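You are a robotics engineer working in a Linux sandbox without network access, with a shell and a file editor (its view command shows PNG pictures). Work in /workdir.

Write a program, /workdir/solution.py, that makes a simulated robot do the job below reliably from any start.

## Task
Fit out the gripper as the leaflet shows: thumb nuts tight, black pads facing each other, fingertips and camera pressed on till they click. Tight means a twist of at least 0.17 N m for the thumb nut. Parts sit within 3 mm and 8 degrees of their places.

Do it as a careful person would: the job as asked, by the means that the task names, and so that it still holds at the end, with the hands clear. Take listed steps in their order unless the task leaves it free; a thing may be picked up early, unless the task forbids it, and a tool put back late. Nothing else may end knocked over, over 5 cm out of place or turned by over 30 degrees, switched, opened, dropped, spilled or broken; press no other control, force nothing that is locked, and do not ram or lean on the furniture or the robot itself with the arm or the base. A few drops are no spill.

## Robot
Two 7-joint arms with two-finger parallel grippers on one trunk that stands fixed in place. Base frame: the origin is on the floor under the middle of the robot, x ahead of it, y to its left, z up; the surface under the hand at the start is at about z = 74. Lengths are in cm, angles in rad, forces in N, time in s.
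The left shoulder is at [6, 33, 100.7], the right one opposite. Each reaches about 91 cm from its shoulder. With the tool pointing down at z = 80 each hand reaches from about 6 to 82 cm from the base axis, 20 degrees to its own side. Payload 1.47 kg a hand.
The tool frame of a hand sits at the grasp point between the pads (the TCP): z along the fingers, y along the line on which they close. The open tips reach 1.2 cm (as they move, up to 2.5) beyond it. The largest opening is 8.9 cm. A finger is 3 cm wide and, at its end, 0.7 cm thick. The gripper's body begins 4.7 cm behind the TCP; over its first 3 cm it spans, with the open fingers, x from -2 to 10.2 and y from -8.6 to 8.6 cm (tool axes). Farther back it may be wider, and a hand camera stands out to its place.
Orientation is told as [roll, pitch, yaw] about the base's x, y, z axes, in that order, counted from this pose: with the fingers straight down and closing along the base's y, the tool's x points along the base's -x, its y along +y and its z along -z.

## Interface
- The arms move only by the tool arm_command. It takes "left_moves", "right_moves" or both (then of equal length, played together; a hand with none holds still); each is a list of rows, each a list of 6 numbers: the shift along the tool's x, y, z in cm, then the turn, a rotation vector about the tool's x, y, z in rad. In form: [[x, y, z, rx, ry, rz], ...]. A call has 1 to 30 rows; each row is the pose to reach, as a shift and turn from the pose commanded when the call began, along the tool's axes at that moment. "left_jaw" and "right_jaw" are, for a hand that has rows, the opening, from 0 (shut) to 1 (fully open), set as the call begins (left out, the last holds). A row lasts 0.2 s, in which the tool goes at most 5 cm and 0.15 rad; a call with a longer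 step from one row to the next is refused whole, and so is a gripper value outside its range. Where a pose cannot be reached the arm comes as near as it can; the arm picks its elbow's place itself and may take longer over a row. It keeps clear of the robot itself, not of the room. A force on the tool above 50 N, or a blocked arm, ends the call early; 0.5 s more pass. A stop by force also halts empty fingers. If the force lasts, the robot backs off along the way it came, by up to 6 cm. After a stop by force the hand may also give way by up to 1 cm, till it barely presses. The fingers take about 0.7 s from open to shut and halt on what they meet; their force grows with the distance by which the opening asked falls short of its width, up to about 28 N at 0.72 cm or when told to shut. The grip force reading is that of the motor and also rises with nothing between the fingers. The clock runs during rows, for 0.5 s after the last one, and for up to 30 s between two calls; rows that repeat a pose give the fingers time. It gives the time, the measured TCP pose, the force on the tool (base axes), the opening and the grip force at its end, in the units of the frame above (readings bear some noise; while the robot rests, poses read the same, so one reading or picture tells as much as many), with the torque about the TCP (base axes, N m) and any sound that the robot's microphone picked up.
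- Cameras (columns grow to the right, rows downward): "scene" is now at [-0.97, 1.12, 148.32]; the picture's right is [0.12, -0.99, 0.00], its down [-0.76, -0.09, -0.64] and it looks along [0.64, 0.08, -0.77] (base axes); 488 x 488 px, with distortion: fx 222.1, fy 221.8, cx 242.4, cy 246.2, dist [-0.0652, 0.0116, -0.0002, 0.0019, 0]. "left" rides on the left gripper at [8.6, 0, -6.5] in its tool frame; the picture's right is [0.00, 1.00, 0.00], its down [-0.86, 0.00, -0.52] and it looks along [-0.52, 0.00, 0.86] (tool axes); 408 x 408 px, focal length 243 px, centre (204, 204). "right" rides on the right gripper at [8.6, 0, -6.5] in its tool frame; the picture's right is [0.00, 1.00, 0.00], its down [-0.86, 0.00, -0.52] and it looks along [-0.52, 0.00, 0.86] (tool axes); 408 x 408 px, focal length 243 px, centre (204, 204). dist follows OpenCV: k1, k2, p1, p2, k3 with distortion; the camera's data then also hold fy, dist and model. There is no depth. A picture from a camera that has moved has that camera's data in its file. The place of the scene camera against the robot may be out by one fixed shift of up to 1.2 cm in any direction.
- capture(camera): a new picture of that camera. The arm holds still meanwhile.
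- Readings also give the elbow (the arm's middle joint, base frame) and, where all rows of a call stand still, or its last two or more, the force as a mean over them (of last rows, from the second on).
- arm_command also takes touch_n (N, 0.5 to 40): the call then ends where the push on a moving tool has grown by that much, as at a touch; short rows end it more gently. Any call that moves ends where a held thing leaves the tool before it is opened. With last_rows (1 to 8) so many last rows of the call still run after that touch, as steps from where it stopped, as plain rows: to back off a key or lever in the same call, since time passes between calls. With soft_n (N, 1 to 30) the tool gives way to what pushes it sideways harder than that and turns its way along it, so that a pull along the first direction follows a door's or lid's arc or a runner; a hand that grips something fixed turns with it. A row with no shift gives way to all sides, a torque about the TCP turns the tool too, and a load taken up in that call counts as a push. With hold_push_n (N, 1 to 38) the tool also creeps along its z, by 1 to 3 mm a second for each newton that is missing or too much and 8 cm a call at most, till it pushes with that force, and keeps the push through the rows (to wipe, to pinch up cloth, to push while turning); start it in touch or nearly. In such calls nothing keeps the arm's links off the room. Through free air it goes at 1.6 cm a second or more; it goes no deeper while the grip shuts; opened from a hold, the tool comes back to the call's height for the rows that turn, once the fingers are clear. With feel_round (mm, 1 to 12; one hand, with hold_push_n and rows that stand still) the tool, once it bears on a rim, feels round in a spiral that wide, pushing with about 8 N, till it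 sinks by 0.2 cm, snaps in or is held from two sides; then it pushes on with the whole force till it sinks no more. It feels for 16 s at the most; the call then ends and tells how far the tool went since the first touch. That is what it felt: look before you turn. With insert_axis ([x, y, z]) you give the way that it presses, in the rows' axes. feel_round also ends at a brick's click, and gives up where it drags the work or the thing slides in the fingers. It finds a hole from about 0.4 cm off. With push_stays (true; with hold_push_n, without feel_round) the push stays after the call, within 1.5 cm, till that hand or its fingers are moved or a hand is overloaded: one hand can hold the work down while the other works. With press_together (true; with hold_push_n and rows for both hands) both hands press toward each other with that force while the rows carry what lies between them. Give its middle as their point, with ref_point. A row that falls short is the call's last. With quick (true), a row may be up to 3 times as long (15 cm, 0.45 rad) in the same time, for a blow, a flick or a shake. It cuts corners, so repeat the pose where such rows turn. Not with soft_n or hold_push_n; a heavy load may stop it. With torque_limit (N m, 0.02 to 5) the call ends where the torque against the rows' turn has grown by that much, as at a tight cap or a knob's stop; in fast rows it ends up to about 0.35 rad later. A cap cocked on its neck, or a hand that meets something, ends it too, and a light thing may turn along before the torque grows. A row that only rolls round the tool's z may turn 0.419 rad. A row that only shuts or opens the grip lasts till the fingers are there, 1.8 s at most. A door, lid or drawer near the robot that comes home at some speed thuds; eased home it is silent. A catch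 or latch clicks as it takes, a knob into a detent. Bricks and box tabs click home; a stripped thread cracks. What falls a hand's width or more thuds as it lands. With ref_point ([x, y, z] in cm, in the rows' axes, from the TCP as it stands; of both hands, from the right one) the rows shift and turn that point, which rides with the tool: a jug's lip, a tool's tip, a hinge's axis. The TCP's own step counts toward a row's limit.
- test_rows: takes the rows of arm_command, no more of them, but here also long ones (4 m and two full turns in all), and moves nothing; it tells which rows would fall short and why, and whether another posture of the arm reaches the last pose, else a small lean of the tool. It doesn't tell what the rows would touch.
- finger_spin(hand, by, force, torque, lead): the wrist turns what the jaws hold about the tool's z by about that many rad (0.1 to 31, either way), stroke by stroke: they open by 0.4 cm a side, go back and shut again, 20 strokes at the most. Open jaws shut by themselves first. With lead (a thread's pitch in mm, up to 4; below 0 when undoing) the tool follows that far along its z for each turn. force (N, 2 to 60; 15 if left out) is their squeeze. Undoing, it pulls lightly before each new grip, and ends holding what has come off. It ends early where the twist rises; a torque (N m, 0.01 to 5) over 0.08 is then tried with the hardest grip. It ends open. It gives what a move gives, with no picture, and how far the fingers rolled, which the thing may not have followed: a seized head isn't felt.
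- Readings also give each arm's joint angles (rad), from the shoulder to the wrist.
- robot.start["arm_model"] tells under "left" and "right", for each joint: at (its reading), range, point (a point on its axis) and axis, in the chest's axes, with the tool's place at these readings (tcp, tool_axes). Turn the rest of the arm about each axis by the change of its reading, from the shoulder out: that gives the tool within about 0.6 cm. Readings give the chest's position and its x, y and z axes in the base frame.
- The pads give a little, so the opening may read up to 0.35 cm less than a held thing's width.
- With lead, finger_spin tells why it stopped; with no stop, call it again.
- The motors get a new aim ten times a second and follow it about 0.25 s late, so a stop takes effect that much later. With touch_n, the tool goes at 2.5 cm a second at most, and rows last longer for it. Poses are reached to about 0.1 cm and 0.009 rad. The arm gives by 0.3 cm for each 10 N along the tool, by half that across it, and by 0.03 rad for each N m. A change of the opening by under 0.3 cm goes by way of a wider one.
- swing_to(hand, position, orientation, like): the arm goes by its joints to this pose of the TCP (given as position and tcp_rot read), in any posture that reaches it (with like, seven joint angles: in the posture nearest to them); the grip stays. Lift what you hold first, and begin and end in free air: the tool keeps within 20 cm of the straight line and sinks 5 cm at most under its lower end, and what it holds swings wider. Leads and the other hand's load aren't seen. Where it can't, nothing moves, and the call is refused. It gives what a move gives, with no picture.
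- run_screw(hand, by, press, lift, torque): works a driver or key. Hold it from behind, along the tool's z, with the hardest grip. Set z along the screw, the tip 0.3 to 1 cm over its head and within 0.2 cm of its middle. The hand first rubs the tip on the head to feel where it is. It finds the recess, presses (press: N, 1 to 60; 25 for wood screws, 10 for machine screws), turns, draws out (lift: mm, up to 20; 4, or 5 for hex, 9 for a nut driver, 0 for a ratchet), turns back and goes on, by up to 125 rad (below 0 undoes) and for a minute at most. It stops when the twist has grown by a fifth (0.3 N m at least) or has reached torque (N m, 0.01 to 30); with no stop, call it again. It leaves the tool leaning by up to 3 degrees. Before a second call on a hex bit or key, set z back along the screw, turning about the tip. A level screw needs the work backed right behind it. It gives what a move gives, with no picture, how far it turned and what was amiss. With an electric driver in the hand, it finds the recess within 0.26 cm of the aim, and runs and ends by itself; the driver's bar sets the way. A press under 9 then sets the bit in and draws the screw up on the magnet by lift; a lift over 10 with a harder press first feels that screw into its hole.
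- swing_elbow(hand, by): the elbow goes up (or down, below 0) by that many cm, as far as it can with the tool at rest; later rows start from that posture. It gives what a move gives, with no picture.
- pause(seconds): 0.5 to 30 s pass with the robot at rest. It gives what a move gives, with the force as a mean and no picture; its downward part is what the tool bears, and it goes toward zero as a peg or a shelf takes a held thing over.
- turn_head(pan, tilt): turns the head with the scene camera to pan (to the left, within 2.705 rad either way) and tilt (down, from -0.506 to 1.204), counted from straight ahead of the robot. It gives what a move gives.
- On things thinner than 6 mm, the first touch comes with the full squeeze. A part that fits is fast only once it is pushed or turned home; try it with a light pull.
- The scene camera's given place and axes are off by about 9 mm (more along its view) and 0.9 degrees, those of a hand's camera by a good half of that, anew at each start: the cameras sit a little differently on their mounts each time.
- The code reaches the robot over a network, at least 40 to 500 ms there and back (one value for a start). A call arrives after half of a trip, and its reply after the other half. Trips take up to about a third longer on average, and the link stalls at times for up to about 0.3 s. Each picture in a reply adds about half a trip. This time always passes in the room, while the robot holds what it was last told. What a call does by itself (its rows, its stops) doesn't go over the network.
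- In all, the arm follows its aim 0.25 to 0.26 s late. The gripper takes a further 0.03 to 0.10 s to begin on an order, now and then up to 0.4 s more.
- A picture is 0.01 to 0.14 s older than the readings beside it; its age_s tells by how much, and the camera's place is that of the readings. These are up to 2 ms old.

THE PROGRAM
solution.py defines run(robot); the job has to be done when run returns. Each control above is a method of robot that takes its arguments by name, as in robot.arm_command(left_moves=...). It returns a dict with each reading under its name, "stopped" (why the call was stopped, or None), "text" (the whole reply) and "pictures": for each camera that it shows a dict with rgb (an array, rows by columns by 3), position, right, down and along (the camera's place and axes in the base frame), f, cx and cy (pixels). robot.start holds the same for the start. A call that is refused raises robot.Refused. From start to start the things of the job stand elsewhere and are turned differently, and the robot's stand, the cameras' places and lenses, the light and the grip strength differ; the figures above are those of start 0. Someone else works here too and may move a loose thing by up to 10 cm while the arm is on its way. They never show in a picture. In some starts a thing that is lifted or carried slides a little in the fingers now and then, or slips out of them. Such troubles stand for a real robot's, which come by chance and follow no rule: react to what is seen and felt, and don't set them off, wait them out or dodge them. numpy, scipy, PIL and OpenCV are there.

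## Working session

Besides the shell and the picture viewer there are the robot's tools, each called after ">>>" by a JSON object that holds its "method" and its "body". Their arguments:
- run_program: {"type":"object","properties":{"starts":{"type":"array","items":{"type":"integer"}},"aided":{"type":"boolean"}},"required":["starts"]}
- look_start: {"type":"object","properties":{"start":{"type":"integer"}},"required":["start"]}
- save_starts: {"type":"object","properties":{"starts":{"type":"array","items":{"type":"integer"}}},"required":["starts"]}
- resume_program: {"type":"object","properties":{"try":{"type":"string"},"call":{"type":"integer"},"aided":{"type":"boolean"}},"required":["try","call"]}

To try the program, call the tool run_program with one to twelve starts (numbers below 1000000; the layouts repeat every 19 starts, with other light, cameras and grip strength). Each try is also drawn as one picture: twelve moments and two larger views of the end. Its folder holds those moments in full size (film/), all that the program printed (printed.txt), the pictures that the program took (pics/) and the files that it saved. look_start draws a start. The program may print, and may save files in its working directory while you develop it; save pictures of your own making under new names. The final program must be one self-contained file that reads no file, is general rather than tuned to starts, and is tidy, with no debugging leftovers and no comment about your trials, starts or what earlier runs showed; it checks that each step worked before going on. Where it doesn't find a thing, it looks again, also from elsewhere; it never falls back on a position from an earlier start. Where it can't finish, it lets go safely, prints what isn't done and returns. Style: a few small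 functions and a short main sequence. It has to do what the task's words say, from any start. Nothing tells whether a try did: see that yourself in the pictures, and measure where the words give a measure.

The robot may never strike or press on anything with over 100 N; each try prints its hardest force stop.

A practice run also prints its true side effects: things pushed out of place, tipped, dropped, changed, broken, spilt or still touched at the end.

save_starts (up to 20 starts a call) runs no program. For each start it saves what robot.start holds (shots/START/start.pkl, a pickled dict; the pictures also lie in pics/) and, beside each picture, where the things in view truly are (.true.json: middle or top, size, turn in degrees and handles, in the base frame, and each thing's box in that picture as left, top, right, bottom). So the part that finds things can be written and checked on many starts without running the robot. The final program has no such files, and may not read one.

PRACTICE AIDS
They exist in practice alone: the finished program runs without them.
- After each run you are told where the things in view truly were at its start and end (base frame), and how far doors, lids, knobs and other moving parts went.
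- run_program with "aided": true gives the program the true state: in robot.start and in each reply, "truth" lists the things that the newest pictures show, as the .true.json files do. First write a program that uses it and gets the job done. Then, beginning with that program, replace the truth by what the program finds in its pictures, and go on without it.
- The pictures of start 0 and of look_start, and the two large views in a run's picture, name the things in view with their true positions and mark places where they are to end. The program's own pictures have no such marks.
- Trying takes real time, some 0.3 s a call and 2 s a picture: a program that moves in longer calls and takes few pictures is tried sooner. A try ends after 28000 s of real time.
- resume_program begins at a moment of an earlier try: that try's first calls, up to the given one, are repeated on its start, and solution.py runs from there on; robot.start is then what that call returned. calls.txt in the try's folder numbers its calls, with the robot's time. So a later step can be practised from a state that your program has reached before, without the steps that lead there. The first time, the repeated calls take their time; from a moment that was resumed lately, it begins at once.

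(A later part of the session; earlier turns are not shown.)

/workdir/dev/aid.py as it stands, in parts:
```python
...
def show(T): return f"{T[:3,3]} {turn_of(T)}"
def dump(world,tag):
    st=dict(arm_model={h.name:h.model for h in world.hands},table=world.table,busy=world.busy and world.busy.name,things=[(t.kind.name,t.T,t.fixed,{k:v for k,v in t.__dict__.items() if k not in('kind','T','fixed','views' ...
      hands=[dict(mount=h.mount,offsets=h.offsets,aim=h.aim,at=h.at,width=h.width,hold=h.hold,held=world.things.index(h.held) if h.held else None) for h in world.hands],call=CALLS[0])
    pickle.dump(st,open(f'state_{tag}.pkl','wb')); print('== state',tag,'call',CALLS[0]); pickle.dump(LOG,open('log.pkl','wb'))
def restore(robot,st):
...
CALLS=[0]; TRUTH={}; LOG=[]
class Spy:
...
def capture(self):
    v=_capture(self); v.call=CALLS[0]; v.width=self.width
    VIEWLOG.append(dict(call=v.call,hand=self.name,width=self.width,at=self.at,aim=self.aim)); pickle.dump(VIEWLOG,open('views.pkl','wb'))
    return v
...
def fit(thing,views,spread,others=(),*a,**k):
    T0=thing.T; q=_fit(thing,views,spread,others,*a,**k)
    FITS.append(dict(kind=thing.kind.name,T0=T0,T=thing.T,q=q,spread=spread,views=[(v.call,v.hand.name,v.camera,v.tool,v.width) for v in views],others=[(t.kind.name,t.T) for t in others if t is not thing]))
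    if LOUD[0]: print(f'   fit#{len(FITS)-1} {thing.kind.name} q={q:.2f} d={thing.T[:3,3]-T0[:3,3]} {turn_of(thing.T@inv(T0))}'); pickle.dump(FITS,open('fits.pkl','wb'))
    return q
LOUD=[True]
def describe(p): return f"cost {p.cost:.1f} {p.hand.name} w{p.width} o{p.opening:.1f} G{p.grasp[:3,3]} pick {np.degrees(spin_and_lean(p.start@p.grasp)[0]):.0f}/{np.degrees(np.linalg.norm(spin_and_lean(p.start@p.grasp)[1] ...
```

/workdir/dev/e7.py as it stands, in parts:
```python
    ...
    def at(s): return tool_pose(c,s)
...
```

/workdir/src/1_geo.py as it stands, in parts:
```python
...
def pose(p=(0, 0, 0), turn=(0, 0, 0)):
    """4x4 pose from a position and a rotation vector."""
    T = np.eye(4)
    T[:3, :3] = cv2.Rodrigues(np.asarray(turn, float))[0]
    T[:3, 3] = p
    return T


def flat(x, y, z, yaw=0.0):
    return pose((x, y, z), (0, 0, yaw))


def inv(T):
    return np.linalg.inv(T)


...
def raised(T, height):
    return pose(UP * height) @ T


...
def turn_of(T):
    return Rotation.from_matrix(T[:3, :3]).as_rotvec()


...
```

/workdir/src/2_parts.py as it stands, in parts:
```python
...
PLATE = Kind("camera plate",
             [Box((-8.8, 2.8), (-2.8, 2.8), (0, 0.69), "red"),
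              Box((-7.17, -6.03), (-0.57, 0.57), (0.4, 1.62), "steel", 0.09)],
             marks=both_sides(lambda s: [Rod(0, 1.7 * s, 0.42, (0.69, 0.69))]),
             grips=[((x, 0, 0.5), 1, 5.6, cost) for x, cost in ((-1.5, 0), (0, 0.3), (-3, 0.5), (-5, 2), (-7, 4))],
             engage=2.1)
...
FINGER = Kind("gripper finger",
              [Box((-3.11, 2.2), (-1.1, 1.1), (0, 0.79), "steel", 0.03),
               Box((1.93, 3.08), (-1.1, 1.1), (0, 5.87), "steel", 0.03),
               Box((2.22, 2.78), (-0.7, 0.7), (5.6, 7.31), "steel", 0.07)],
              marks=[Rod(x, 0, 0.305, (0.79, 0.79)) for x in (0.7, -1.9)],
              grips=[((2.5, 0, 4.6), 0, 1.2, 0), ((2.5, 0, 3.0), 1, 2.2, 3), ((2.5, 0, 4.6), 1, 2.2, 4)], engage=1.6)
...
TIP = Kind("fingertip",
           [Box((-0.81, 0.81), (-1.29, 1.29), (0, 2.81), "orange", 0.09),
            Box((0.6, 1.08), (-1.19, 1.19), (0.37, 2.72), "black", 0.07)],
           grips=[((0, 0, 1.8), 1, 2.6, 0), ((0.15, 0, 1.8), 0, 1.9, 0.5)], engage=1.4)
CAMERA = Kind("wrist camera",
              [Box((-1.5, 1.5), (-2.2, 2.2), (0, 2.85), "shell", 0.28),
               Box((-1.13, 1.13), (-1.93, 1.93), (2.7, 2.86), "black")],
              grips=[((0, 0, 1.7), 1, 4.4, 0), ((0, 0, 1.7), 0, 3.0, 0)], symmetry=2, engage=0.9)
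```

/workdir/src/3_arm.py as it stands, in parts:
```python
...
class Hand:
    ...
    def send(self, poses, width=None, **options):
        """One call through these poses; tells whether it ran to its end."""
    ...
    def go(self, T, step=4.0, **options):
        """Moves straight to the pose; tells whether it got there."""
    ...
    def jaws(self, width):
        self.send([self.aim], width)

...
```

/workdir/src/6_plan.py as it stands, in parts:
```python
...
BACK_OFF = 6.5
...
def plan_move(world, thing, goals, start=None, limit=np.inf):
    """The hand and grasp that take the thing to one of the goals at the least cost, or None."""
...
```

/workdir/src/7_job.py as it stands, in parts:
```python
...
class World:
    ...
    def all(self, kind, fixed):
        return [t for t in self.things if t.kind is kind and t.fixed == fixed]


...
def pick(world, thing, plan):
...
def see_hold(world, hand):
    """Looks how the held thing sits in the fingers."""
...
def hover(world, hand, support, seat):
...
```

```bash
cd /workdir; cat dev/aid.py dev/build.py dev/e4.py dev/e5.py dev/lib.py
```

```text
# ---- dev only
import pickle, base64, time as _time
np.set_printoptions(suppress=True,precision=3,linewidth=200)
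KINDS={k.name:k for k in (STAND,LEAFLET,WALL,REST,PLATE,BODY,FINGER,NUT,TIP,CAMERA)}
def from_truth(t):
    k=KINDS.get(t['name']); c=np.array(t['centre']); yaw=np.radians(t['yaw'])
    if k is None: return None
    yaw+={PLATE:np.pi/2,BODY:np.pi/2,REST:np.pi/2,FINGER:np.pi,TIP:np.pi,CAMERA:np.pi/2,NUT:0}[k]
    T=flat(*c,yaw)@pose(-k.middle)
    if t['tilt']==0 and abs(t['foot_top_z'][0]-74)<.15: T[2,3]=74
    return Thing(k,T)
def show(T): return f"{T[:3,3]} {turn_of(T)}"
def dump(world,tag):
    st=dict(arm_model={h.name:h.model for h in world.hands},table=world.table,busy=world.busy and world.busy.name,things=[(t.kind.name,t.T,t.fixed,{k:v for k,v in t.__dict__.items() if k not in('kind','T','fixed','views')}) for t in world.things],
      hands=[dict(mount=h.mount,offsets=h.offsets,aim=h.aim,at=h.at,width=h.width,hold=h.hold,held=world.things.index(h.held) if h.held else None) for h in world.hands],call=CALLS[0])
    pickle.dump(st,open(f'state_{tag}.pkl','wb')); print('== state',tag,'call',CALLS[0]); pickle.dump(LOG,open('log.pkl','wb'))
def restore(robot,st):
    w=World(robot); w.table=st['table']; w.things=[]
    for n,T,f,extra in st['things']:
        t=Thing(KINDS[n],T,f); t.__dict__.update(extra); w.things.append(t)
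    for h,s in zip(w.hands,st['hands']):
        h.mount,h.offsets,h.aim,h.hold=s['mount'],s['offsets'],s['aim'],s['hold']; h.held=None if s['held'] is None else w.things[s['held']]
        if h.name==st['busy']: w.busy=h
    CALLS[0]=st['call']
    return w
CALLS=[0]; TRUTH={}; LOG=[]
class Spy:
    def __init__(s,robot,st=None):
        s.r=robot; s.start=dict(robot.start)
        if st: s.start.setdefault('arm_model',st['arm_model'])
        s.Refused=robot.Refused; s.verbose=False
    def __getattr__(s,n):
        f=getattr(s.r,n)
        def g(**k):
            r=f(**k); CALLS[0]+=1
            LOG.append((n,k,{a:b for a,b in r.items() if a not in('pictures',)}))
            if n=='capture' or r['stopped']: pickle.dump(LOG,open('log.pkl','wb'))
            if 'truth' in r: TRUTH['last']=r['truth']
            extra=[l for l in r['text'].split('\n') if not l.startswith(('time','left_','right_','chest','head pan','taken','truth','left joints','right joints')) and l.strip()]
            txt=' | '.join(extra).replace("the commanded pose now lies on the row's line, as far along as the tool got",'').replace('the force on the tool changed by as much as was asked','touch').replace('the commanded pose is now the measured one','').replace('stopped in ','')
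            if r['stopped'] or extra: print(f'   [{CALLS[0]} {n[:6]}]',txt[:260] or r['stopped'])
            return r
        return g
_capture=Hand.capture
VIEWLOG=[]
def capture(self):
    v=_capture(self); v.call=CALLS[0]; v.width=self.width
    VIEWLOG.append(dict(call=v.call,hand=self.name,width=self.width,at=self.at,aim=self.aim)); pickle.dump(VIEWLOG,open('views.pkl','wb'))
    return v
Hand.capture=capture
_fit=fit; FITS=[]
def fit(thing,views,spread,others=(),*a,**k):
    T0=thing.T; q=_fit(thing,views,spread,others,*a,**k)
    FITS.append(dict(kind=thing.kind.name,T0=T0,T=thing.T,q=q,spread=spread,views=[(v.call,v.hand.name,v.camera,v.tool,v.width) for v in views],others=[(t.kind.name,t.T) for t in others if t is not thing]))
    if LOUD[0]: print(f'   fit#{len(FITS)-1} {thing.kind.name} q={q:.2f} d={thing.T[:3,3]-T0[:3,3]} {turn_of(thing.T@inv(T0))}'); pickle.dump(FITS,open('fits.pkl','wb'))
    return q
LOUD=[True]
def describe(p): return f"cost {p.cost:.1f} {p.hand.name} w{p.width} o{p.opening:.1f} G{p.grasp[:3,3]} pick {np.degrees(spin_and_lean(p.start@p.grasp)[0]):.0f}/{np.degrees(np.linalg.norm(spin_and_lean(p.start@p.grasp)[1])):.0f} place {np.degrees(spin_and_lean(p.goal@p.grasp)[0]):.0f}/{np.degrees(np.linalg.norm(spin_and_lean(p.goal@p.grasp)[1])):.0f}" if p else 'NO PLAN'
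import sys,glob,pickle,json,base64
src=''.join(open(f).read() for f in sorted(glob.glob('/workdir/src/[0-9]*.py')))
if len(sys.argv)>1:
    src+=open('/workdir/dev/aid.py').read()+open('/workdir/dev/'+sys.argv[1]).read()
    if '__STANDS__' in src:
        st=pickle.load(open('/workdir/tmp/stands.pkl','rb')); d={}
        for s in range(19):
            t=[t for t in json.load(open(f'/workdir/shots/{s}/pics/000_scene.true.json'))['things'] if t['name']=='camera plate']
            t=t or [t for t in json.load(open(f'/workdir/shots/{s}/pics/000_left.true.json'))['things'] if t['name']=='camera plate']
            t=t[0]; d[(t['centre'][0],t['centre'][1],t['yaw'],s)]=(round(float(st[s]['x']),1),round(float(st[s]['y']),1))
        src=src.replace('__STANDS__',repr(d))
    if len(sys.argv)>2:
        b=open(sys.argv[2],'rb').read(); src=src.replace('__STATE__','pickle.loads(base64.b64decode(%r))'%base64.b64encode(b)); print('call',pickle.loads(b)['call'])
else: src=src.rstrip()+'\n'
compile(src,'s','exec'); open('/workdir/solution.py','w').write(src)
STANDS=__STANDS__
def run(robot):
    robot=Spy(robot); w=World(robot); truth=robot.start['truth']
    body=[t for t in truth if t['name']=='camera plate'][0]['centre']
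    key=min(STANDS,key=lambda k:np.linalg.norm(np.array(k[:2])-body[:2])+.05*abs(k[2]-[t for t in truth if t['name']=='camera plate'][0]['yaw']))
    sx,sy=STANDS[key]; print(key,body,[t for t in truth if 'leaf' in t['name']])
    stand=Thing(STAND,flat(sx,sy,74),True)
    w.things=[stand,Thing(LEAFLET,pose((81,sy,74),(0,.524,0)),True),Thing(WALL,flat(0,sy-60,74),True)]+[x for x in map(from_truth,truth) if x]
    t=_time.time(); views=survey(w,stand); print('survey',_time.time()-t,robot.start['time'],w.busy.reply['time'])
    print('cal',calibrate(w.hands,stand,views,w.things),show(stand.T))
    for h in w.hands: print(show(inv(MOUNT)@h.mount),np.median(h.offsets,0),np.std(h.offsets,0))
    w.table=stand.T[2,3]
    for t in w.things[3:]:
        T0=t.T; q=fit(t,views,[.5,.5,.5,.2,.2,.2] if t.kind is PLATE else [.5,.5,.02,.001,.001,.1],w.things); print(t.kind.name,round(q,2),show(t.T@inv(T0)@pose(T0[:3,3])@pose(-T0[:3,3]))[-25:],t.T[:3,3]-T0[:3,3])
    pickle.dump(truth,open('truth.pkl','wb'))
    w.busy.send([w.busy.aim]); dump(w,'survey')
ST=__STATE__
def status(h,goal,tag):
    P=h.at@inv(h.hold); print(f'   {tag}: part-goal',P[:3,3]-goal[:3,3],turn_of(P@inv(goal)),'F',h.force,'Tq',h.reply[h.name+'_torque'],'w',h.width,'t',h.reply['time'])
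def bring(w,thing,support,seat,force=10):
    t=_time.time(); plan=plan_move(w,thing,support.T@seat@thing.kind.twins); print(thing.kind.name,describe(plan),round(_time.time()-t,1))
    pick(w,thing,plan); h=plan.hand; seat=inv(support.T)@plan.goal
    hover(w,h,support,seat); h.send([h.aim]); dump(w,'hover'+str(CALLS[0])); goal=support.T@seat
    h.go(raised(h.aim,-thing.kind.engage-1.2),0.4,touch_n=force); status(h,goal,'down')
    return plan,h,goal
def leave(w,h,thing,plan,goal):
    h.jaws(plan.opening); h.held=None; thing.fixed=True; thing.T=goal
    h.go(h.aim@pose((0,0,-BACK_OFF)),2)
    fit(thing,[h.capture()],ON_PINS,w.things); print('   after',show(inv(goal)@thing.T))
    h.send([h.aim]); dump(w,'done'+str(CALLS[0]))
def put(w,thing,support,seat,force=10):
    plan,h,goal=bring(w,thing,support,seat,force)
    if (h.at@inv(h.hold))[2,3]-goal[2,3]>.25:
        h.send([h.aim]*2,hold_push_n=force,feel_round=2,insert_axis=(h.aim[:3,:3].T@-UP).tolist()); status(h,goal,'felt')
    see_hold(w,h); print('   seen',show(inv(goal)@thing.T))
    leave(w,h,thing,plan,goal)
# offline: load the sources, fake hands and views from saved pictures
import glob,json,pickle,sys,time,os
for f in sorted(glob.glob('/workdir/src/[0-9]*.py')): exec(compile(open(f).read(),f,'exec'),globals())
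np.set_printoptions(suppress=True,precision=3,linewidth=200)
class FakeRobot:
    def __init__(s,start=0): s.start=pickle.load(open(f'/workdir/shots/{start}/start.pkl','rb'))
def load_view(hand,f,width=8.87):
    j=json.load(open(f[:-4]+'.json')); j['rgb']=cv2.imread(f)[...,::-1].copy(); hand.width=width
    v=View(hand,j); v.file=f; return v
def draw(v,things,z=2,crop=None,others=(),at=None,gamma=1):
    im=cv2.resize((v.rgb**gamma*255).astype(np.uint8),None,fx=z,fy=z,interpolation=cv2.INTER_CUBIC); alluv=[]
    for t in things:
        P,uv,n=v.outline(t,others,2.5); alluv.append(uv)
        for u in (uv+.5)*z-.5: cv2.circle(im,(int(round(u[0]*16)),int(round(u[1]*16))),10,(0,255,255),-1,cv2.LINE_AA,4)
    if crop:
        c=(v.project(things[0].middle if at is None else at))*z
        im=cv2.getRectSubPix(im,(crop,crop),tuple(float(x) for x in np.clip(c,0,408*z)))
    return np.ascontiguousarray(im[::-1,::-1])
def save(ims,cols,f='/workdir/tmp/a.png'):
    ims=list(ims)
    while len(ims)%cols: ims.append(ims[0]*0)
    cv2.imwrite(f,np.vstack([np.hstack(ims[i:i+cols]) for i in range(0,len(ims),cols)])[...,::-1])
class Kin(FakeRobot):
    """kinematic stand-in"""
    class Refused(Exception): pass
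    def __init__(s,start):
        super().__init__(start); s.state={k:v for k,v in s.start.items() if k not in('pictures','arm_model')}; s.h={n:Hand(s,n) for n in('left','right')}; s.T={n:h.at for n,h in s.h.items()}; s.rows=0; s.calls=0
    def arm_command(s,**k):
        s.calls+=1
        for n in s.T:
            if n+'_moves' in k:
                r=k[n+'_moves'][-1]; s.rows+=len(k[n+'_moves']); s.T[n]=T=s.T[n]@pose(r[:3],r[3:])
                s.state[n+'_position']=T[:3,3]; s.state[n+'_tcp_rot']=Rotation.from_matrix((T@DOWN)[:3,:3]).as_euler('xyz'); s.state[n+'_elbow']=s.h[n].posture(T)[3]; s.state[n+'_joint angles']=[0]*6+[s.h[n].posture(T)[1]*s.h[n].side]
            if n+'_jaw' in k: s.state[n+'_gripper_width']=k[n+'_jaw']*OPEN
        s.state.update(text='',stopped=None); return dict(s.state)
    def capture(s,camera):
        C=s.T[camera]@MOUNT
        return dict(pictures={camera:dict(position=C[:3,3],right=C[:3,0],down=C[:3,1],along=C[:3,2],f=243,cx=204,cy=204,rgb=np.full((408,408,3),100,np.uint8))})
_aid=open('/workdir/dev/aid.py').read(); exec(_aid[:_aid.index('CALLS=[0]')]); CALLS=[0]
STANDS=pickle.load(open('/workdir/tmp/stands.pkl','rb'))
def truth_of(s):
    out=[]
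    for c in ('scene','left','right'):
        for t in json.load(open(f'/workdir/shots/{s}/pics/000_{c}.true.json'))['things']:
            if not any(t['name']==o['name'] and t['centre']==o['centre'] for o in out): out.append(t)
    return out
def kin_world(s):
    Hand.tuck_elbow=lambda s:None; Hand.steady_rows=lambda s,p:min(25,len(p))
    w=World(Kin(s)); sx,sy=STANDS[s]['x'],STANDS[s]['y']
    w.things=[Thing(STAND,flat(sx,sy,74),True),Thing(LEAFLET,pose((81,sy,74),(0,.524,0)),True),Thing(WALL,flat(0,sy-60,74),True)]+[x for x in map(from_truth,truth_of(s)) if x]
    return w
exec([l for l in _aid.split('\n') if l.startswith('def describe')][0])
def load_state(f):
    s=int(f.split('start')[1].split('/')[0])%19; return restore(Kin(s),pickle.load(open(f,'rb')))
```

```bash
cd /workdir; cat dev/e6.py dev/e7.py dev/t2.py dev/t6.py dev/fv.py; ls shots/0 shots/0/pics runs/011_start0; python3 -c "
import json;print(json.dumps(json.load(open('shots/0/pics/000_scene.true.json')))[:2500])"
```

```text
ST=__STATE__
def status(h,goal,tag):
    P=h.at@inv(h.hold); print(f'   {tag}: part-goal',P[:3,3]-goal[:3,3],turn_of(P@inv(goal)),'F',h.force,'Tq',h.reply[h.name+'_torque'],'w',h.width,'t',h.reply['time'])
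def bring(w,thing,support,seat,force=10):
    t=_time.time(); plan=plan_move(w,thing,support.T@seat@thing.kind.twins); print(thing.kind.name,describe(plan),round(_time.time()-t,1))
    pick(w,thing,plan); h=plan.hand; seat=inv(support.T)@plan.goal
    hover(w,h,support,seat); h.send([h.aim]); dump(w,'hover'+str(CALLS[0])); goal=support.T@seat
    h.go(raised(h.aim,-thing.kind.engage-1.2),0.4,touch_n=force); status(h,goal,'down')
    return plan,h,goal
def leave(w,h,thing,plan,goal):
    h.jaws(plan.opening); h.held=None; thing.fixed=True; thing.T=goal
    h.go(h.aim@pose((0,0,-BACK_OFF)),2)
    fit(thing,[h.capture()],ON_PINS,w.things); print('   after',show(inv(goal)@thing.T))
    h.send([h.aim]); dump(w,'done'+str(CALLS[0]))
def put(w,thing,support,seat,force=10):
    plan,h,goal=bring(w,thing,support,seat,force)
    if (h.at@inv(h.hold))[2,3]-goal[2,3]>.25:
        h.send([h.aim]*2,hold_push_n=force,feel_round=2,insert_axis=(h.aim[:3,:3].T@-UP).tolist()); status(h,goal,'felt')
    see_hold(w,h); print('   seen',show(inv(goal)@thing.T))
    leave(w,h,thing,plan,goal)
def run(robot):
    robot=Spy(robot,ST); w=restore(robot,ST); S=w.things[0].T
    plate=w.all(PLATE,True)[0]; plate.T=S@flat(0,0,4)
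    body=w.all(BODY,True)[0]; body.T=S@flat(0,0,4.7)
    for s in (1,-1): put(w,w.all(FINGER,False)[0],body,flat(0,4.4*s,6.7,-s*np.pi/2))
    nut=w.all(NUT,False)[1]; plan,h,goal=bring(w,nut,body,flat(0,-6.3,7.5),4); h.send([h.aim]); dump(w,'nut')
ST=__STATE__
def status(h,goal,tag):
    P=h.at@inv(h.hold); print(f'   {tag}: part-goal',P[:3,3]-goal[:3,3],turn_of(P@inv(goal)),'F',h.force,'Tq',h.reply[h.name+'_torque'],'w',h.width,'t',h.reply['time'])
def bring(w,thing,support,seat,force=10):
    t=_time.time(); plan=plan_move(w,thing,support.T@seat@thing.kind.twins); print(thing.kind.name,describe(plan),round(_time.time()-t,1))
    pick(w,thing,plan); h=plan.hand; seat=inv(support.T)@plan.goal
    hover(w,h,support,seat); h.send([h.aim]); dump(w,'hover'+str(CALLS[0])); goal=support.T@seat
    h.go(raised(h.aim,-thing.kind.engage-1.2),0.4,touch_n=force); status(h,goal,'down')
    return plan,h,goal
def leave(w,h,thing,plan,goal):
    h.jaws(plan.opening); h.held=None; thing.fixed=True; thing.T=goal
    h.go(h.aim@pose((0,0,-BACK_OFF)),2)
    fit(thing,[h.capture()],ON_PINS,w.things); print('   after',show(inv(goal)@thing.T))
    h.send([h.aim]); dump(w,'done'+str(CALLS[0]))
def put(w,thing,support,seat,force=10):
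    plan,h,goal=bring(w,thing,support,seat,force)
    if (h.at@inv(h.hold))[2,3]-goal[2,3]>.25:
        h.send([h.aim]*2,hold_push_n=force,feel_round=2,insert_axis=(h.aim[:3,:3].T@-UP).tolist()); status(h,goal,'felt')
    see_hold(w,h); print('   seen',show(inv(goal)@thing.T))
    leave(w,h,thing,plan,goal)
def run(robot):
    robot=Spy(robot,ST); w=restore(robot,ST); h=w.busy; nut=h.held; body=w.all(BODY,True)[0]; goal=body.T@flat(0,-6.3,7.5)
    def st(tag):
        t=[t for t in h.reply.get('truth',[]) if 'nut' in t['name'] and t['centre'][2]>80]
        print(tag,'s%.3f'%spin_and_lean(h.at)[0],'w',h.width,'ff',h.reply['right_finger_force'],'F',h.force,'T',h.reply['right_torque'],[(x['centre'][2],x['yaw']) for x in t])
    c=h.at[:3,3].copy()
    def at(s): return tool_pose(c,s)
    a=-np.pi/2+.6
    def back(): h.send([h.aim]+[at(s) for s in np.linspace(spin_and_lean(h.aim)[0],a,5)[1:]],3.2)
    for lim in (.2,.25,.3,.35,.4):
        back(); h.send([h.aim]*2,0); h.send([at(a-.06*k) for k in range(1,19)],torque_limit=lim); st(f'own {lim}')
    for tq in (.25,.35):
        back(); h.read(robot.finger_spin(hand='right',by=1.0,lead=1.0,torque=tq,force=60)); h.aim=h.at; st(f'spin {tq}')
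from lib import *
for s in range(19):
    w=kin_world(s); t=time.time()
    try:
        vs=survey(w,w.things[0]); print(s,len(w.things),w.robot.calls,w.robot.rows,round(time.time()-t,1),[ (int(np.degrees(np.arctan2(v.camera[1,2],v.camera[0,2]))),int(np.degrees(np.arcsin(-v.camera[2,2])))) for v in vs])
    except Trouble as e: print(s,e,show(w.busy.at))
from lib import *
def goals_for(S):
    B=S@flat(0,0,4.6); F=[B@flat(0,4.4*s,6.7,-s*np.pi/2) for s in(1,-1)]
    return [(PLATE,[S@flat(0,0,4)]),(BODY,B@BODY.twins)]+[(FINGER,[f]) for f in F]+[(NUT,B@flat(0,6.3*s,7.5)@NUT.twins) for s in(1,-1)]+[(TIP,[f@flat(2.5,0,5.9)]) for f in F]+[(CAMERA,S@flat(-6.7,0,4.6)@CAMERA.twins)]
if __name__=='__main__':
  for s in map(int,sys.argv[1:]):
    w=kin_world(s); S=w.things[0].T; out=[]; t0=time.time()
    for t in w.things:
        if t.kind is PLATE and t.T[2,3]>74.05: t.T[2,3]=max(t.T[2,3],75.4)
    for kind,goals in goals_for(S):
        ps=[(plan_move(w,t,goals),t) for t in w.all(kind,False)]
        if not ps: out.append('-'); continue
        p,t=min(ps,key=lambda p:p[0].cost if p[0] else 99)
        if p: out.append(f"{kind.name.split()[-1][:3]} {p.hand.name[0]}{p.cost:.0f}({np.degrees(np.linalg.norm(spin_and_lean(p.start@p.grasp)[1])):.0f})"); w.busy=p.hand
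        else: out.append(kind.name.split()[-1][:3]+' NONE')
        t.T=goals[0]; t.fixed=True
    print(s,' '.join(out),round(time.time()-t0),flush=True)
# fv.py RUN zoom crop cols idx... : draw fits
from lib import *
run='/workdir/runs/'+sys.argv[1]; F=pickle.load(open(run+'/fits.pkl','rb')); z=float(sys.argv[2]); crop=int(sys.argv[3]); cols=int(sys.argv[4]); ims=[]
files=sorted(f for f in glob.glob(run+'/pics/*.png') if '/000_' not in f); VL=pickle.load(open(run+'/views.pkl','rb')); byc={v['call']:f for v,f in zip(VL,files)}
R=FakeRobot(0)
def view_of(rec):
    c,h,cam,tool,w=rec; v=load_view(Hand(R,h),byc[c],w); v.camera,v.tool,v.eye,v.inward=cam,tool,cam[:3,3],inv(cam); return v
if __name__=='__main__':
  for a in sys.argv[5:]:
    raw=a.endswith('r'); f=F[int(a.rstrip('r'))]
    for rec in f['views'][-2:]:
        v=view_of(rec); t=Thing(KINDS[f['kind']],f['T']); oth=[Thing(KINDS[k],T) for k,T in f['others']]
        im=draw(v,[] if raw else [t]+[o for o in oth if np.linalg.norm(o.middle-t.middle)<9 and o.kind is not WALL and os.environ.get('ALL')],z,crop,oth+[t],at=t.middle,gamma=.8); cv2.putText(im,f"{a} c{rec[0]} q{f['q']:.2f}",(4,14),0,.5,(255,255,0),1); ims.append(im)
  save(ims,cols)
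runs/011_start0:
calls.txt
film
film.png
log.pkl
pics
printed.txt
solution.py
state_survey.pkl
truth.pkl
views.pkl

shots/0:
pics
start.pkl

shots/0/pics:
000_left.json
000_left.png
000_left.true.json
000_right.json
000_right.png
000_right.true.json
000_scene.json
000_scene.png
000_scene.true.json
{"time_s": 0.0, "things": [{"name": "camera plate", "centre": [44.9, 27.5, 76.0], "size": [5.6, 11.6, 1.6], "yaw": -177.0, "tilt": 18, "foot_top_z": [74.0, 78.0], "box": [175, 267, 207, 283]}, {"name": "gripper body", "centre": [72.6, 33.5, 78.1], "size": [16.0, 5.0, 8.3], "yaw": 104.0, "tilt": 0, "foot_top_z": [74.0, 82.3], "box": [175, 214, 209, 231]}, {"name": "gripper finger", "centre": [82.8, -19.5, 77.6], "size": [6.2, 2.2, 7.3], "yaw": 25.0, "tilt": 0, "foot_top_z": [74.0, 81.3], "box": [302, 214, 315, 225]}, {"name": "gripper finger", "centre": [71.2, -20.8, 77.6], "size": [6.2, 2.2, 7.3], "yaw": -115.0, "tilt": 0, "foot_top_z": [74.0, 81.3], "box": [305, 224, 320, 242]}, {"name": "thumb nut", "centre": [47.6, 2.2, 74.7], "size": [2.4, 2.4, 1.4], "yaw": 117.0, "tilt": 0, "foot_top_z": [74.0, 75.4], "box": [254, 273, 260, 279]}, {"name": "fingertip", "centre": [49.3, -4.3, 75.4], "size": [1.9, 2.6, 2.8], "yaw": -63.0, "tilt": 0, "foot_top_z": [74.0, 76.8], "box": [271, 269, 278, 278]}, {"name": "thumb nut", "centre": [70.0, -28.9, 74.7], "size": [2.4, 2.4, 1.4], "yaw": 51.0, "tilt": 0, "foot_top_z": [74.0, 75.4], "box": [329, 237, 335, 243]}, {"name": "fingertip", "centre": [55.8, 3.1, 75.4], "size": [1.9, 2.6, 2.8], "yaw": -21.0, "tilt": 0, "foot_top_z": [74.0, 76.8], "box": [253, 253, 260, 262]}, {"name": "wrist camera", "centre": [56.1, -3.3, 75.4], "size": [4.4, 3.0, 2.8], "yaw": -29.0, "tilt": 0, "foot_top_z": [74.0, 76.8], "box": [267, 252, 278, 266]}, {"name": "plate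 rest", "centre": [49.1, 23.3, 74.7], "size": [8.0, 8.2, 1.4], "yaw": -100.0, "tilt": 0, "foot_top_z": [74.0, 75.4], "box": [198, 257, 217, 280]}]}
```

View /workdir/start0/pics/000_scene.png

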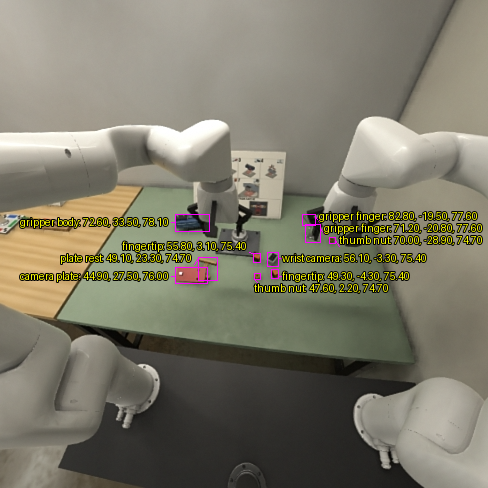

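```bash
cd /workdir; cat dev/mont.py; ls runs/011_start0/pics | head -40; ls runs/014_start16 runs/016_start16; cat > dev/e8.py <<'EOF'
ST=__STATE__
def status(h,goal,tag):
    P=h.at@inv(h.hold); print(f'   {tag}: part-goal',P[:3,3]-goal[:3,3],turn_of(P@inv(goal)),'F',h.force,'Tq',h.reply[h.name+'_torque'],'w',h.width,'t',h.reply['time'])
def bring(w,thing,support,seat,force=10):
    t=_time.time(); plan=plan_move(w,thing,support.T@seat@thing.kind.twins); print(thing.kind.name,describe(plan),round(_time.time()-t,1))
    pick(w,thing,plan); h=plan.hand; seat=inv(support.T)@plan.goal
    hover(w,h,support,seat); h.send([h.aim]); dump(w,'hover'+str(CALLS[0])); goal=support.T@seat
    h.go(raised(h.aim,-thing.kind.engage-1.2),0.3,touch_n=force); status(h,goal,'down')
    return plan,h,goal
def leave(w,h,thing,plan,goal):
    h.jaws(plan.opening); h.held=None; thing.fixed=True; thing.T=goal
    h.go(h.aim@pose((0,0,-BACK_OFF)),2)
    fit(thing,[h.capture()],(.1,.1,.3,.002,.002,.03),w.things); print('   after',show(inv(goal)@thing.T))
    h.send([h.aim]); dump(w,'done'+str(CALLS[0]))
def put(w,thing,support,seat):
    plan,h,goal=bring(w,thing,support,seat,5)
    for f in (10,15,20,25,30,35):
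        h.go(raised(h.aim,-1.5),0.1,touch_n=f); status(h,goal,f'f{f}'); print('   keys',[k for k in h.reply if 'left' not in k and 'right' not in k])
        if 'click' in h.reply['text']: break
    see_hold(w,h); print('   seen',show(inv(goal)@thing.T))
    leave(w,h,thing,plan,goal)
def run(robot):
    robot=Spy(robot,ST); w=restore(robot,ST); S=w.things[0].T; LOUD[0]=False
    plate=w.all(PLATE,True)[0]
    put(w,w.all(TIP,False)[0],w.all(FINGER,True)[0],flat(2.5,0,5.9))
    put(w,w.all(CAMERA,False)[0],plate,flat(-6.6,0,.7))
    pickle.dump(FITS,open('fits.pkl','wb'))
EOF
python3 dev/build.py e8.py runs/014_start16/state_done203.pkl
```

```text
import cv2,glob,numpy as np,sys
# usage: mont.py dir cols scale [idx...]
d=sys.argv[1]; cols=int(sys.argv[2]); sc=float(sys.argv[3])
fs=[f for f in sorted(glob.glob(d+'/pics/*.png')) if 'scene' not in f and '/000_' not in f]
if len(sys.argv)>4: fs=[fs[int(i)] for i in sys.argv[4:]]
ims=[]
for f in fs:
    im=cv2.resize(np.ascontiguousarray(cv2.imread(f)[::-1,::-1]),None,fx=sc,fy=sc,interpolation=cv2.INTER_CUBIC)
    cv2.putText(im,f.split('/')[-1][:-4],(5,im.shape[0]-8),0,0.5,(0,255,255),1); ims.append(im)
while len(ims)%cols: ims.append(ims[0]*0)
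cv2.imwrite('tmp/a.png',np.vstack([np.hstack(ims[i:i+cols]) for i in range(0,len(ims),cols)]))
000_left.json
000_left.png
000_right.json
000_right.png
000_scene.json
000_scene.png
010_left.json
010_left.png
021_left.json
021_left.png
030_left.json
030_left.png
035_left.json
035_left.png
045_left.json
045_left.png
048_left.json
048_left.png
052_left.json
052_left.png
063_right.json
063_right.png
067_right.json
067_right.png
073_right.json
073_right.png
077_right.json
077_right.png
086_right.json
086_right.png
092_right.json
092_right.png
103_right.json
103_right.png
runs/014_start16:
calls.txt
film
film.png
fits.pkl
log.pkl
pics
printed.txt
solution.py
state_done180.pkl
state_done203.pkl
state_hover172.pkl
state_hover195.pkl
state_hover219.pkl
state_nut.pkl
views.pkl

runs/016_start16:
calls.txt
film
film.png
log.pkl
printed.txt
solution.py
state_tight.pkl
call 203
```

>>> {"method": "resume_program", "body": {"try": "014_start16", "call": 203, "aided": true}}

```text
start 16: the program ran to its end; ended at 369 s after 71 calls; force stops 1, the hardest at 51 N; side effects: none; picture: runs/019_start16/film.png
truly, at the start (base frame, cm): camera plate middle [51.1, 20.2, 74.8], turned -178.0 degrees; gripper body middle [68.9, 30.3, 78.1], turned -160.0 degrees; gripper finger middle [71.6, -13.0, 77.6], turned 95.0 degrees; gripper finger middle [57.3, -29.8, 77.6], turned -76.0 degrees; thumb nut middle [56.0, 6.6, 74.7], turned 111.0 degrees; fingertip middle [46.8, -24.1, 75.4], turned 157.0 degrees; thumb nut middle [64.7, -13.5, 74.7], turned -42.0 degrees; fingertip middle [52.9, -7.4, 75.4], turned 24.0 degrees; wrist camera middle [44.7, -12.2, 75.4], turned -38.0 degrees; plate rest middle [58.8, 18.5, 74.7], turned -90.0 degrees
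truly, at the end (base frame, cm): camera plate middle [63.8, 1.5, 78.8], turned -90.0 degrees; gripper body middle [66.8, 1.5, 82.8], turned 90.0 degrees; gripper finger middle [66.8, 5.9, 89.0], turned 90.0 degrees; gripper finger middle [66.8, -2.9, 89.0], turned -92.0 degrees; thumb nut middle [56.0, 6.6, 74.7], turned 111.0 degrees; thumb nut middle [64.7, -13.5, 74.7], turned -42.0 degrees; fingertip middle [52.9, -7.4, 75.4], turned 24.0 degrees; wrist camera middle [62.0, 2.6, 80.6], turned 90.0 degrees; plate rest middle [58.8, 18.5, 74.7], turned -90.0 degrees; gripper leaflet middle [90.7, 1.0, 87.3], turned -90.0 degrees
-0.016]
== state done244 call 244
wrist camera cost 2.6 right w4.4 o6.2 G[0.    0.    2.554] pick -128/0 place 0/0 2.7
   width 4.41 4.4 [-0.4 -0.2  0.3] 28.3
   hover err [-0.026 -0.133  1.152] [ 0.002 -0.014 -0.   ]
   hover err [0.148 0.194 0.36 ] [-0.007 -0.012  0.003]
== state hover260 call 260
   [261 arm_co] row 3 (right hand): touch; 
   down: part-goal [0.263 0.334 1.64 ] [-0.002 -0.021  0.005] F [-1.1  0.3  0.5] Tq [-0.03, -0.15, 0.01] w 4.41 t 343.7
   [262 arm_co] row 15 (right hand): touch; 
   f10: part-goal [0.499 0.674 1.339] [-0.006 -0.05   0.01 ] F [-0.7 -0.1  1.1] Tq [-0.05, -0.12, -0.02] w 4.41 t 347.2
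   keys ['stopped', 'text', 'time', 'chest position', 'chest axes', 'head pan, tilt', 'truth', 'pictures']
   [263 arm_co] row 16 (right hand): touch; 
   f15: part-goal [1.002 0.915 1.111] [-0.002 -0.089  0.006] F [ 0.6 -1.   1. ] Tq [0.0, -0.1, -0.01] w 4.41 t 351.2
   keys ['stopped', 'text', 'time', 'chest position', 'chest axes', 'head pan, tilt', 'truth', 'pictures']
   f20: part-goal [1.21  1.005 0.762] [-0.002 -0.096  0.006] F [-3.7 -4.6 16.1] Tq [-0.18, 0.09, -0.03] w 4.41 t 355.0
   keys ['stopped', 'text', 'time', 'chest position', 'chest axes', 'head pan, tilt', 'truth', 'pictures']
   f25: part-goal [ 1.363  1.05  -0.187] [-0.004 -0.101  0.008] F [-4.  -3.4 20.8] Tq [-0.39, 0.13, 0.01] w 4.41 t 358.8
   keys ['stopped', 'text', 'time', 'chest position', 'chest axes', 'head pan, tilt', 'truth', 'pictures']
   f30: part-goal [ 1.396  1.05  -0.217] [-0.012 -0.102  0.   ] F [-16.3 -10.3  43. ] Tq [-0.84, 0.36, -0.21] w 4.41 t 362.6
   keys ['stopped', 'text', 'time', 'chest position', 'chest axes', 'head pan, tilt', 'truth', 'pictures']
   [267 arm_co] stops so far: 1, the hardest at 51 N | row 3 (right hand): the force on the tool passed its limit at 51 N (the readings are from after the stop); 
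   f35: part-goal [ 1.366  1.067 -0.197] [-0.017 -0.102 -0.002] F [-3.  -0.5  4.3] Tq [-0.15, 0.05, -0.03] w 4.41 t 363.8
   keys ['stopped', 'text', 'time', 'chest position', 'chest axes', 'head pan, tilt', 'stops so far', 'truth', 'pictures']
   [268 arm_co] stops so far: 1, the hardest at 51 N
   seen [ 1.332  1.02  -0.182] [-0.012 -0.106  0.001]
   [270 arm_co] stops so far: 1, the hardest at 51 N
   [271 arm_co] stops so far: 1, the hardest at 51 N
   [272 arm_co] stops so far: 1, the hardest at 51 N
   after [-0.031 -0.056 -0.086] [-0.    -0.    -0.002]
   [274 arm_co] stops so far: 1, the hardest at 51 N
== state done274 call 274
```

```bash
cd /workdir; python3 dev/mont.py runs/011_start0 4 1
```

```text
(no output)
```

View /workdir/tmp/a.png

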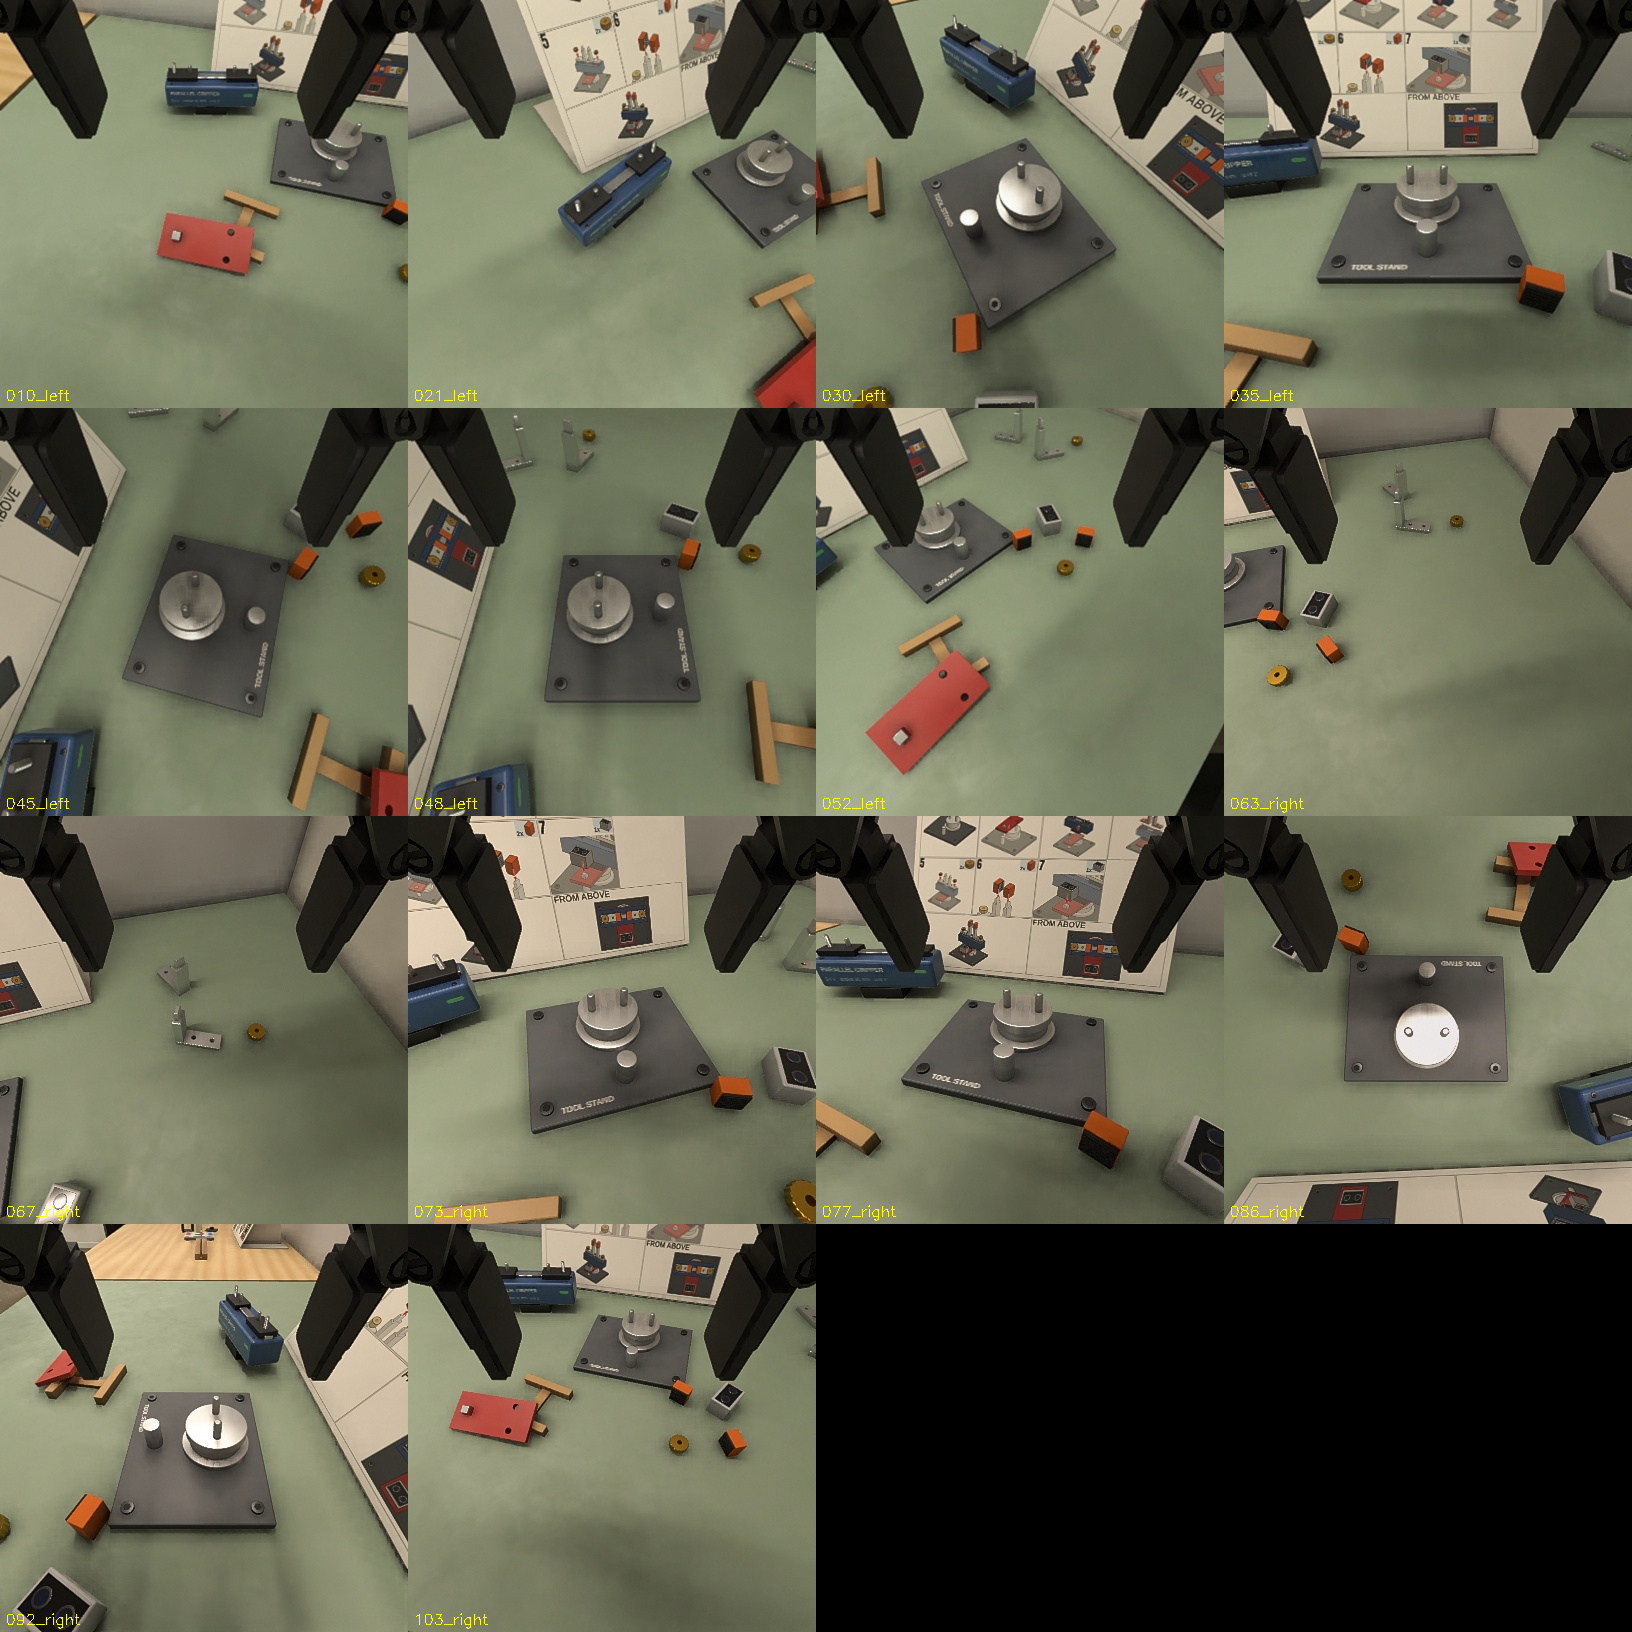

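```bash
cd /workdir; cut -c1-260 runs/019_start16/printed.txt | head -50; python3 dev/mont.py runs/019_start16 4 1
```

```text
fingertip cost 4.5 right w1.9 o3.7 G[ 0.15  -0.934  3.067] pick -114/10 place 180/10 0.2
   width 1.82 1.9 [-0.1  0.3 -0.2] 28.3
   hover err [ 0.049 -0.119  0.721] [-0.017 -0.004 -0.001]
   hover err [0.    0.047 0.041] [-0.007 -0.006  0.002]
== state hover230 call 230
   [231 arm_co] row 5 (right hand): touch; 
   down: part-goal [0.035 0.02  1.124] [ 0.002 -0.002  0.002] F [ 0.2 -0.4 -0.1] Tq [-0.03, -0.01, 0.01] w 1.82 t 291.4
   f10: part-goal [0.086 0.071 0.305] [ 0.006 -0.012  0.001] F [ 0.  -2.2  7.1] Tq [-0.04, -0.08, 0.01] w 1.82 t 295.2
   keys ['stopped', 'text', 'time', 'chest position', 'chest axes', 'head pan, tilt', 'truth', 'pictures']
   [233 arm_co] heard: snap
   f15: part-goal [ 0.16   0.209 -0.166] [ 0.011 -0.02   0.004] F [-3.9 -2.8 20.2] Tq [-0.07, 0.04, 0.04] w 1.82 t 299.0
   keys ['stopped', 'text', 'time', 'chest position', 'chest axes', 'head pan, tilt', 'heard', 'truth', 'pictures']
   f20: part-goal [ 0.429  0.208 -0.743] [ 0.017 -0.039  0.003] F [-3.6 -2.6 28.4] Tq [-0.1, -0.26, -0.04] w 1.82 t 302.8
   keys ['stopped', 'text', 'time', 'chest position', 'chest axes', 'head pan, tilt', 'truth', 'pictures']
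   f25: part-goal [ 0.549  0.246 -2.133] [ 0.017 -0.039  0.001] F [-1.8 -2.7 28.8] Tq [-0.01, -0.28, -0.02] w 1.82 t 306.6
   keys ['stopped', 'text', 'time', 'chest position', 'chest axes', 'head pan, tilt', 'truth', 'pictures']
   f30: part-goal [ 0.585  0.201 -3.671] [ 0.019 -0.041  0.   ] F [-1.7 -3.1 28.2] Tq [0.02, -0.24, -0.05] w 1.9 t 310.4
   keys ['stopped', 'text', 'time', 'chest position', 'chest axes', 'head pan, tilt', 'truth', 'pictures']
   f35: part-goal [ 0.592  0.136 -4.491] [ 0.014 -0.05   0.   ] F [-3.8 -4.3 38.2] Tq [-0.34, -0.23, -0.05] w 1.85 t 314.2
   keys ['stopped', 'text', 'time', 'chest position', 'chest axes', 'head pan, tilt', 'truth', 'pictures']
   seen [-0.179  0.625 -4.492] [0.046 0.008 0.002]
   after [ 0.068  0.04  -0.092] [-0.    -0.    -0.016]
== state done244 call 244
wrist camera cost 2.6 right w4.4 o6.2 G[0.    0.    2.554] pick -128/0 place 0/0 2.7
   width 4.41 4.4 [-0.4 -0.2  0.3] 28.3
   hover err [-0.026 -0.133  1.152] [ 0.002 -0.014 -0.   ]
   hover err [0.148 0.194 0.36 ] [-0.007 -0.012  0.003]
== state hover260 call 260
   [261 arm_co] row 3 (right hand): touch; 
   down: part-goal [0.263 0.334 1.64 ] [-0.002 -0.021  0.005] F [-1.1  0.3  0.5] Tq [-0.03, -0.15, 0.01] w 4.41 t 343.7
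   [262 arm_co] row 15 (right hand): touch; 
   f10: part-goal [0.499 0.674 1.339] [-0.006 -0.05   0.01 ] F [-0.7 -0.1  1.1] Tq [-0.05, -0.12, -0.02] w 4.41 t 347.2
   keys ['stopped', 'text', 'time', 'chest position', 'chest axes', 'head pan, tilt', 'truth', 'pictures']
   [263 arm_co] row 16 (right hand): touch; 
   f15: part-goal [1.002 0.915 1.111] [-0.002 -0.089  0.006] F [ 0.6 -1.   1. ] Tq [0.0, -0.1, -0.01] w 4.41 t 351.2
   keys ['stopped', 'text', 'time', 'chest position', 'chest axes', 'head pan, tilt', 'truth', 'pictures']
   f20: part-goal [1.21  1.005 0.762] [-0.002 -0.096  0.006] F [-3.7 -4.6 16.1] Tq [-0.18, 0.09, -0.03] w 4.41 t 355.0
   keys ['stopped', 'text', 'time', 'chest position', 'chest axes', 'head pan, tilt', 'truth', 'pictures']
   f25: part-goal [ 1.363  1.05  -0.187] [-0.004 -0.101  0.008] F [-4.  -3.4 20.8] Tq [-0.39, 0.13, 0.01] w 4.41 t 358.8
   keys ['stopped', 'text', 'time', 'chest position', 'chest axes', 'head pan, tilt', 'truth', 'pictures']
   f30: part-goal [ 1.396  1.05  -0.217] [-0.012 -0.102  0.   ] F [-16.3 -10.3  43. ] Tq [-0.84, 0.36, -0.21] w 4.41 t 362.6
   keys ['stopped', 'text', 'time', 'chest position', 'chest axes', 'head pan, tilt', 'truth', 'pictures']
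   [267 arm_co] stops so far: 1, the hardest at 51 N | row 3 (right hand): the force on the tool passed its limit at 51 N (the readings are from after the stop); 
   f35: part-goal [ 1.366  1.067 -0.197] [-0.017 -0.102 -0.002] F [-3.  -0.5  4.3] Tq [-0.15, 0.05, -0.03] w 4.41 t 363.8
   keys ['stopped', 'text', 'time', 'chest position', 'chest axes', 'head pan, tilt', 'stops so far', 'truth', 'pictures']
   [268 arm_co] stops so far: 1, the hardest at 51 N
   seen [ 1.332  1.02  -0.182] [-0.012 -0.106  0.001]
   [270 arm_co] stops so far: 1, the hardest at 51 N
   [271 arm_co] stops so far: 1, the hardest at 51 N
   [272 arm_co] stops so far: 1, the hardest at 51 N
```

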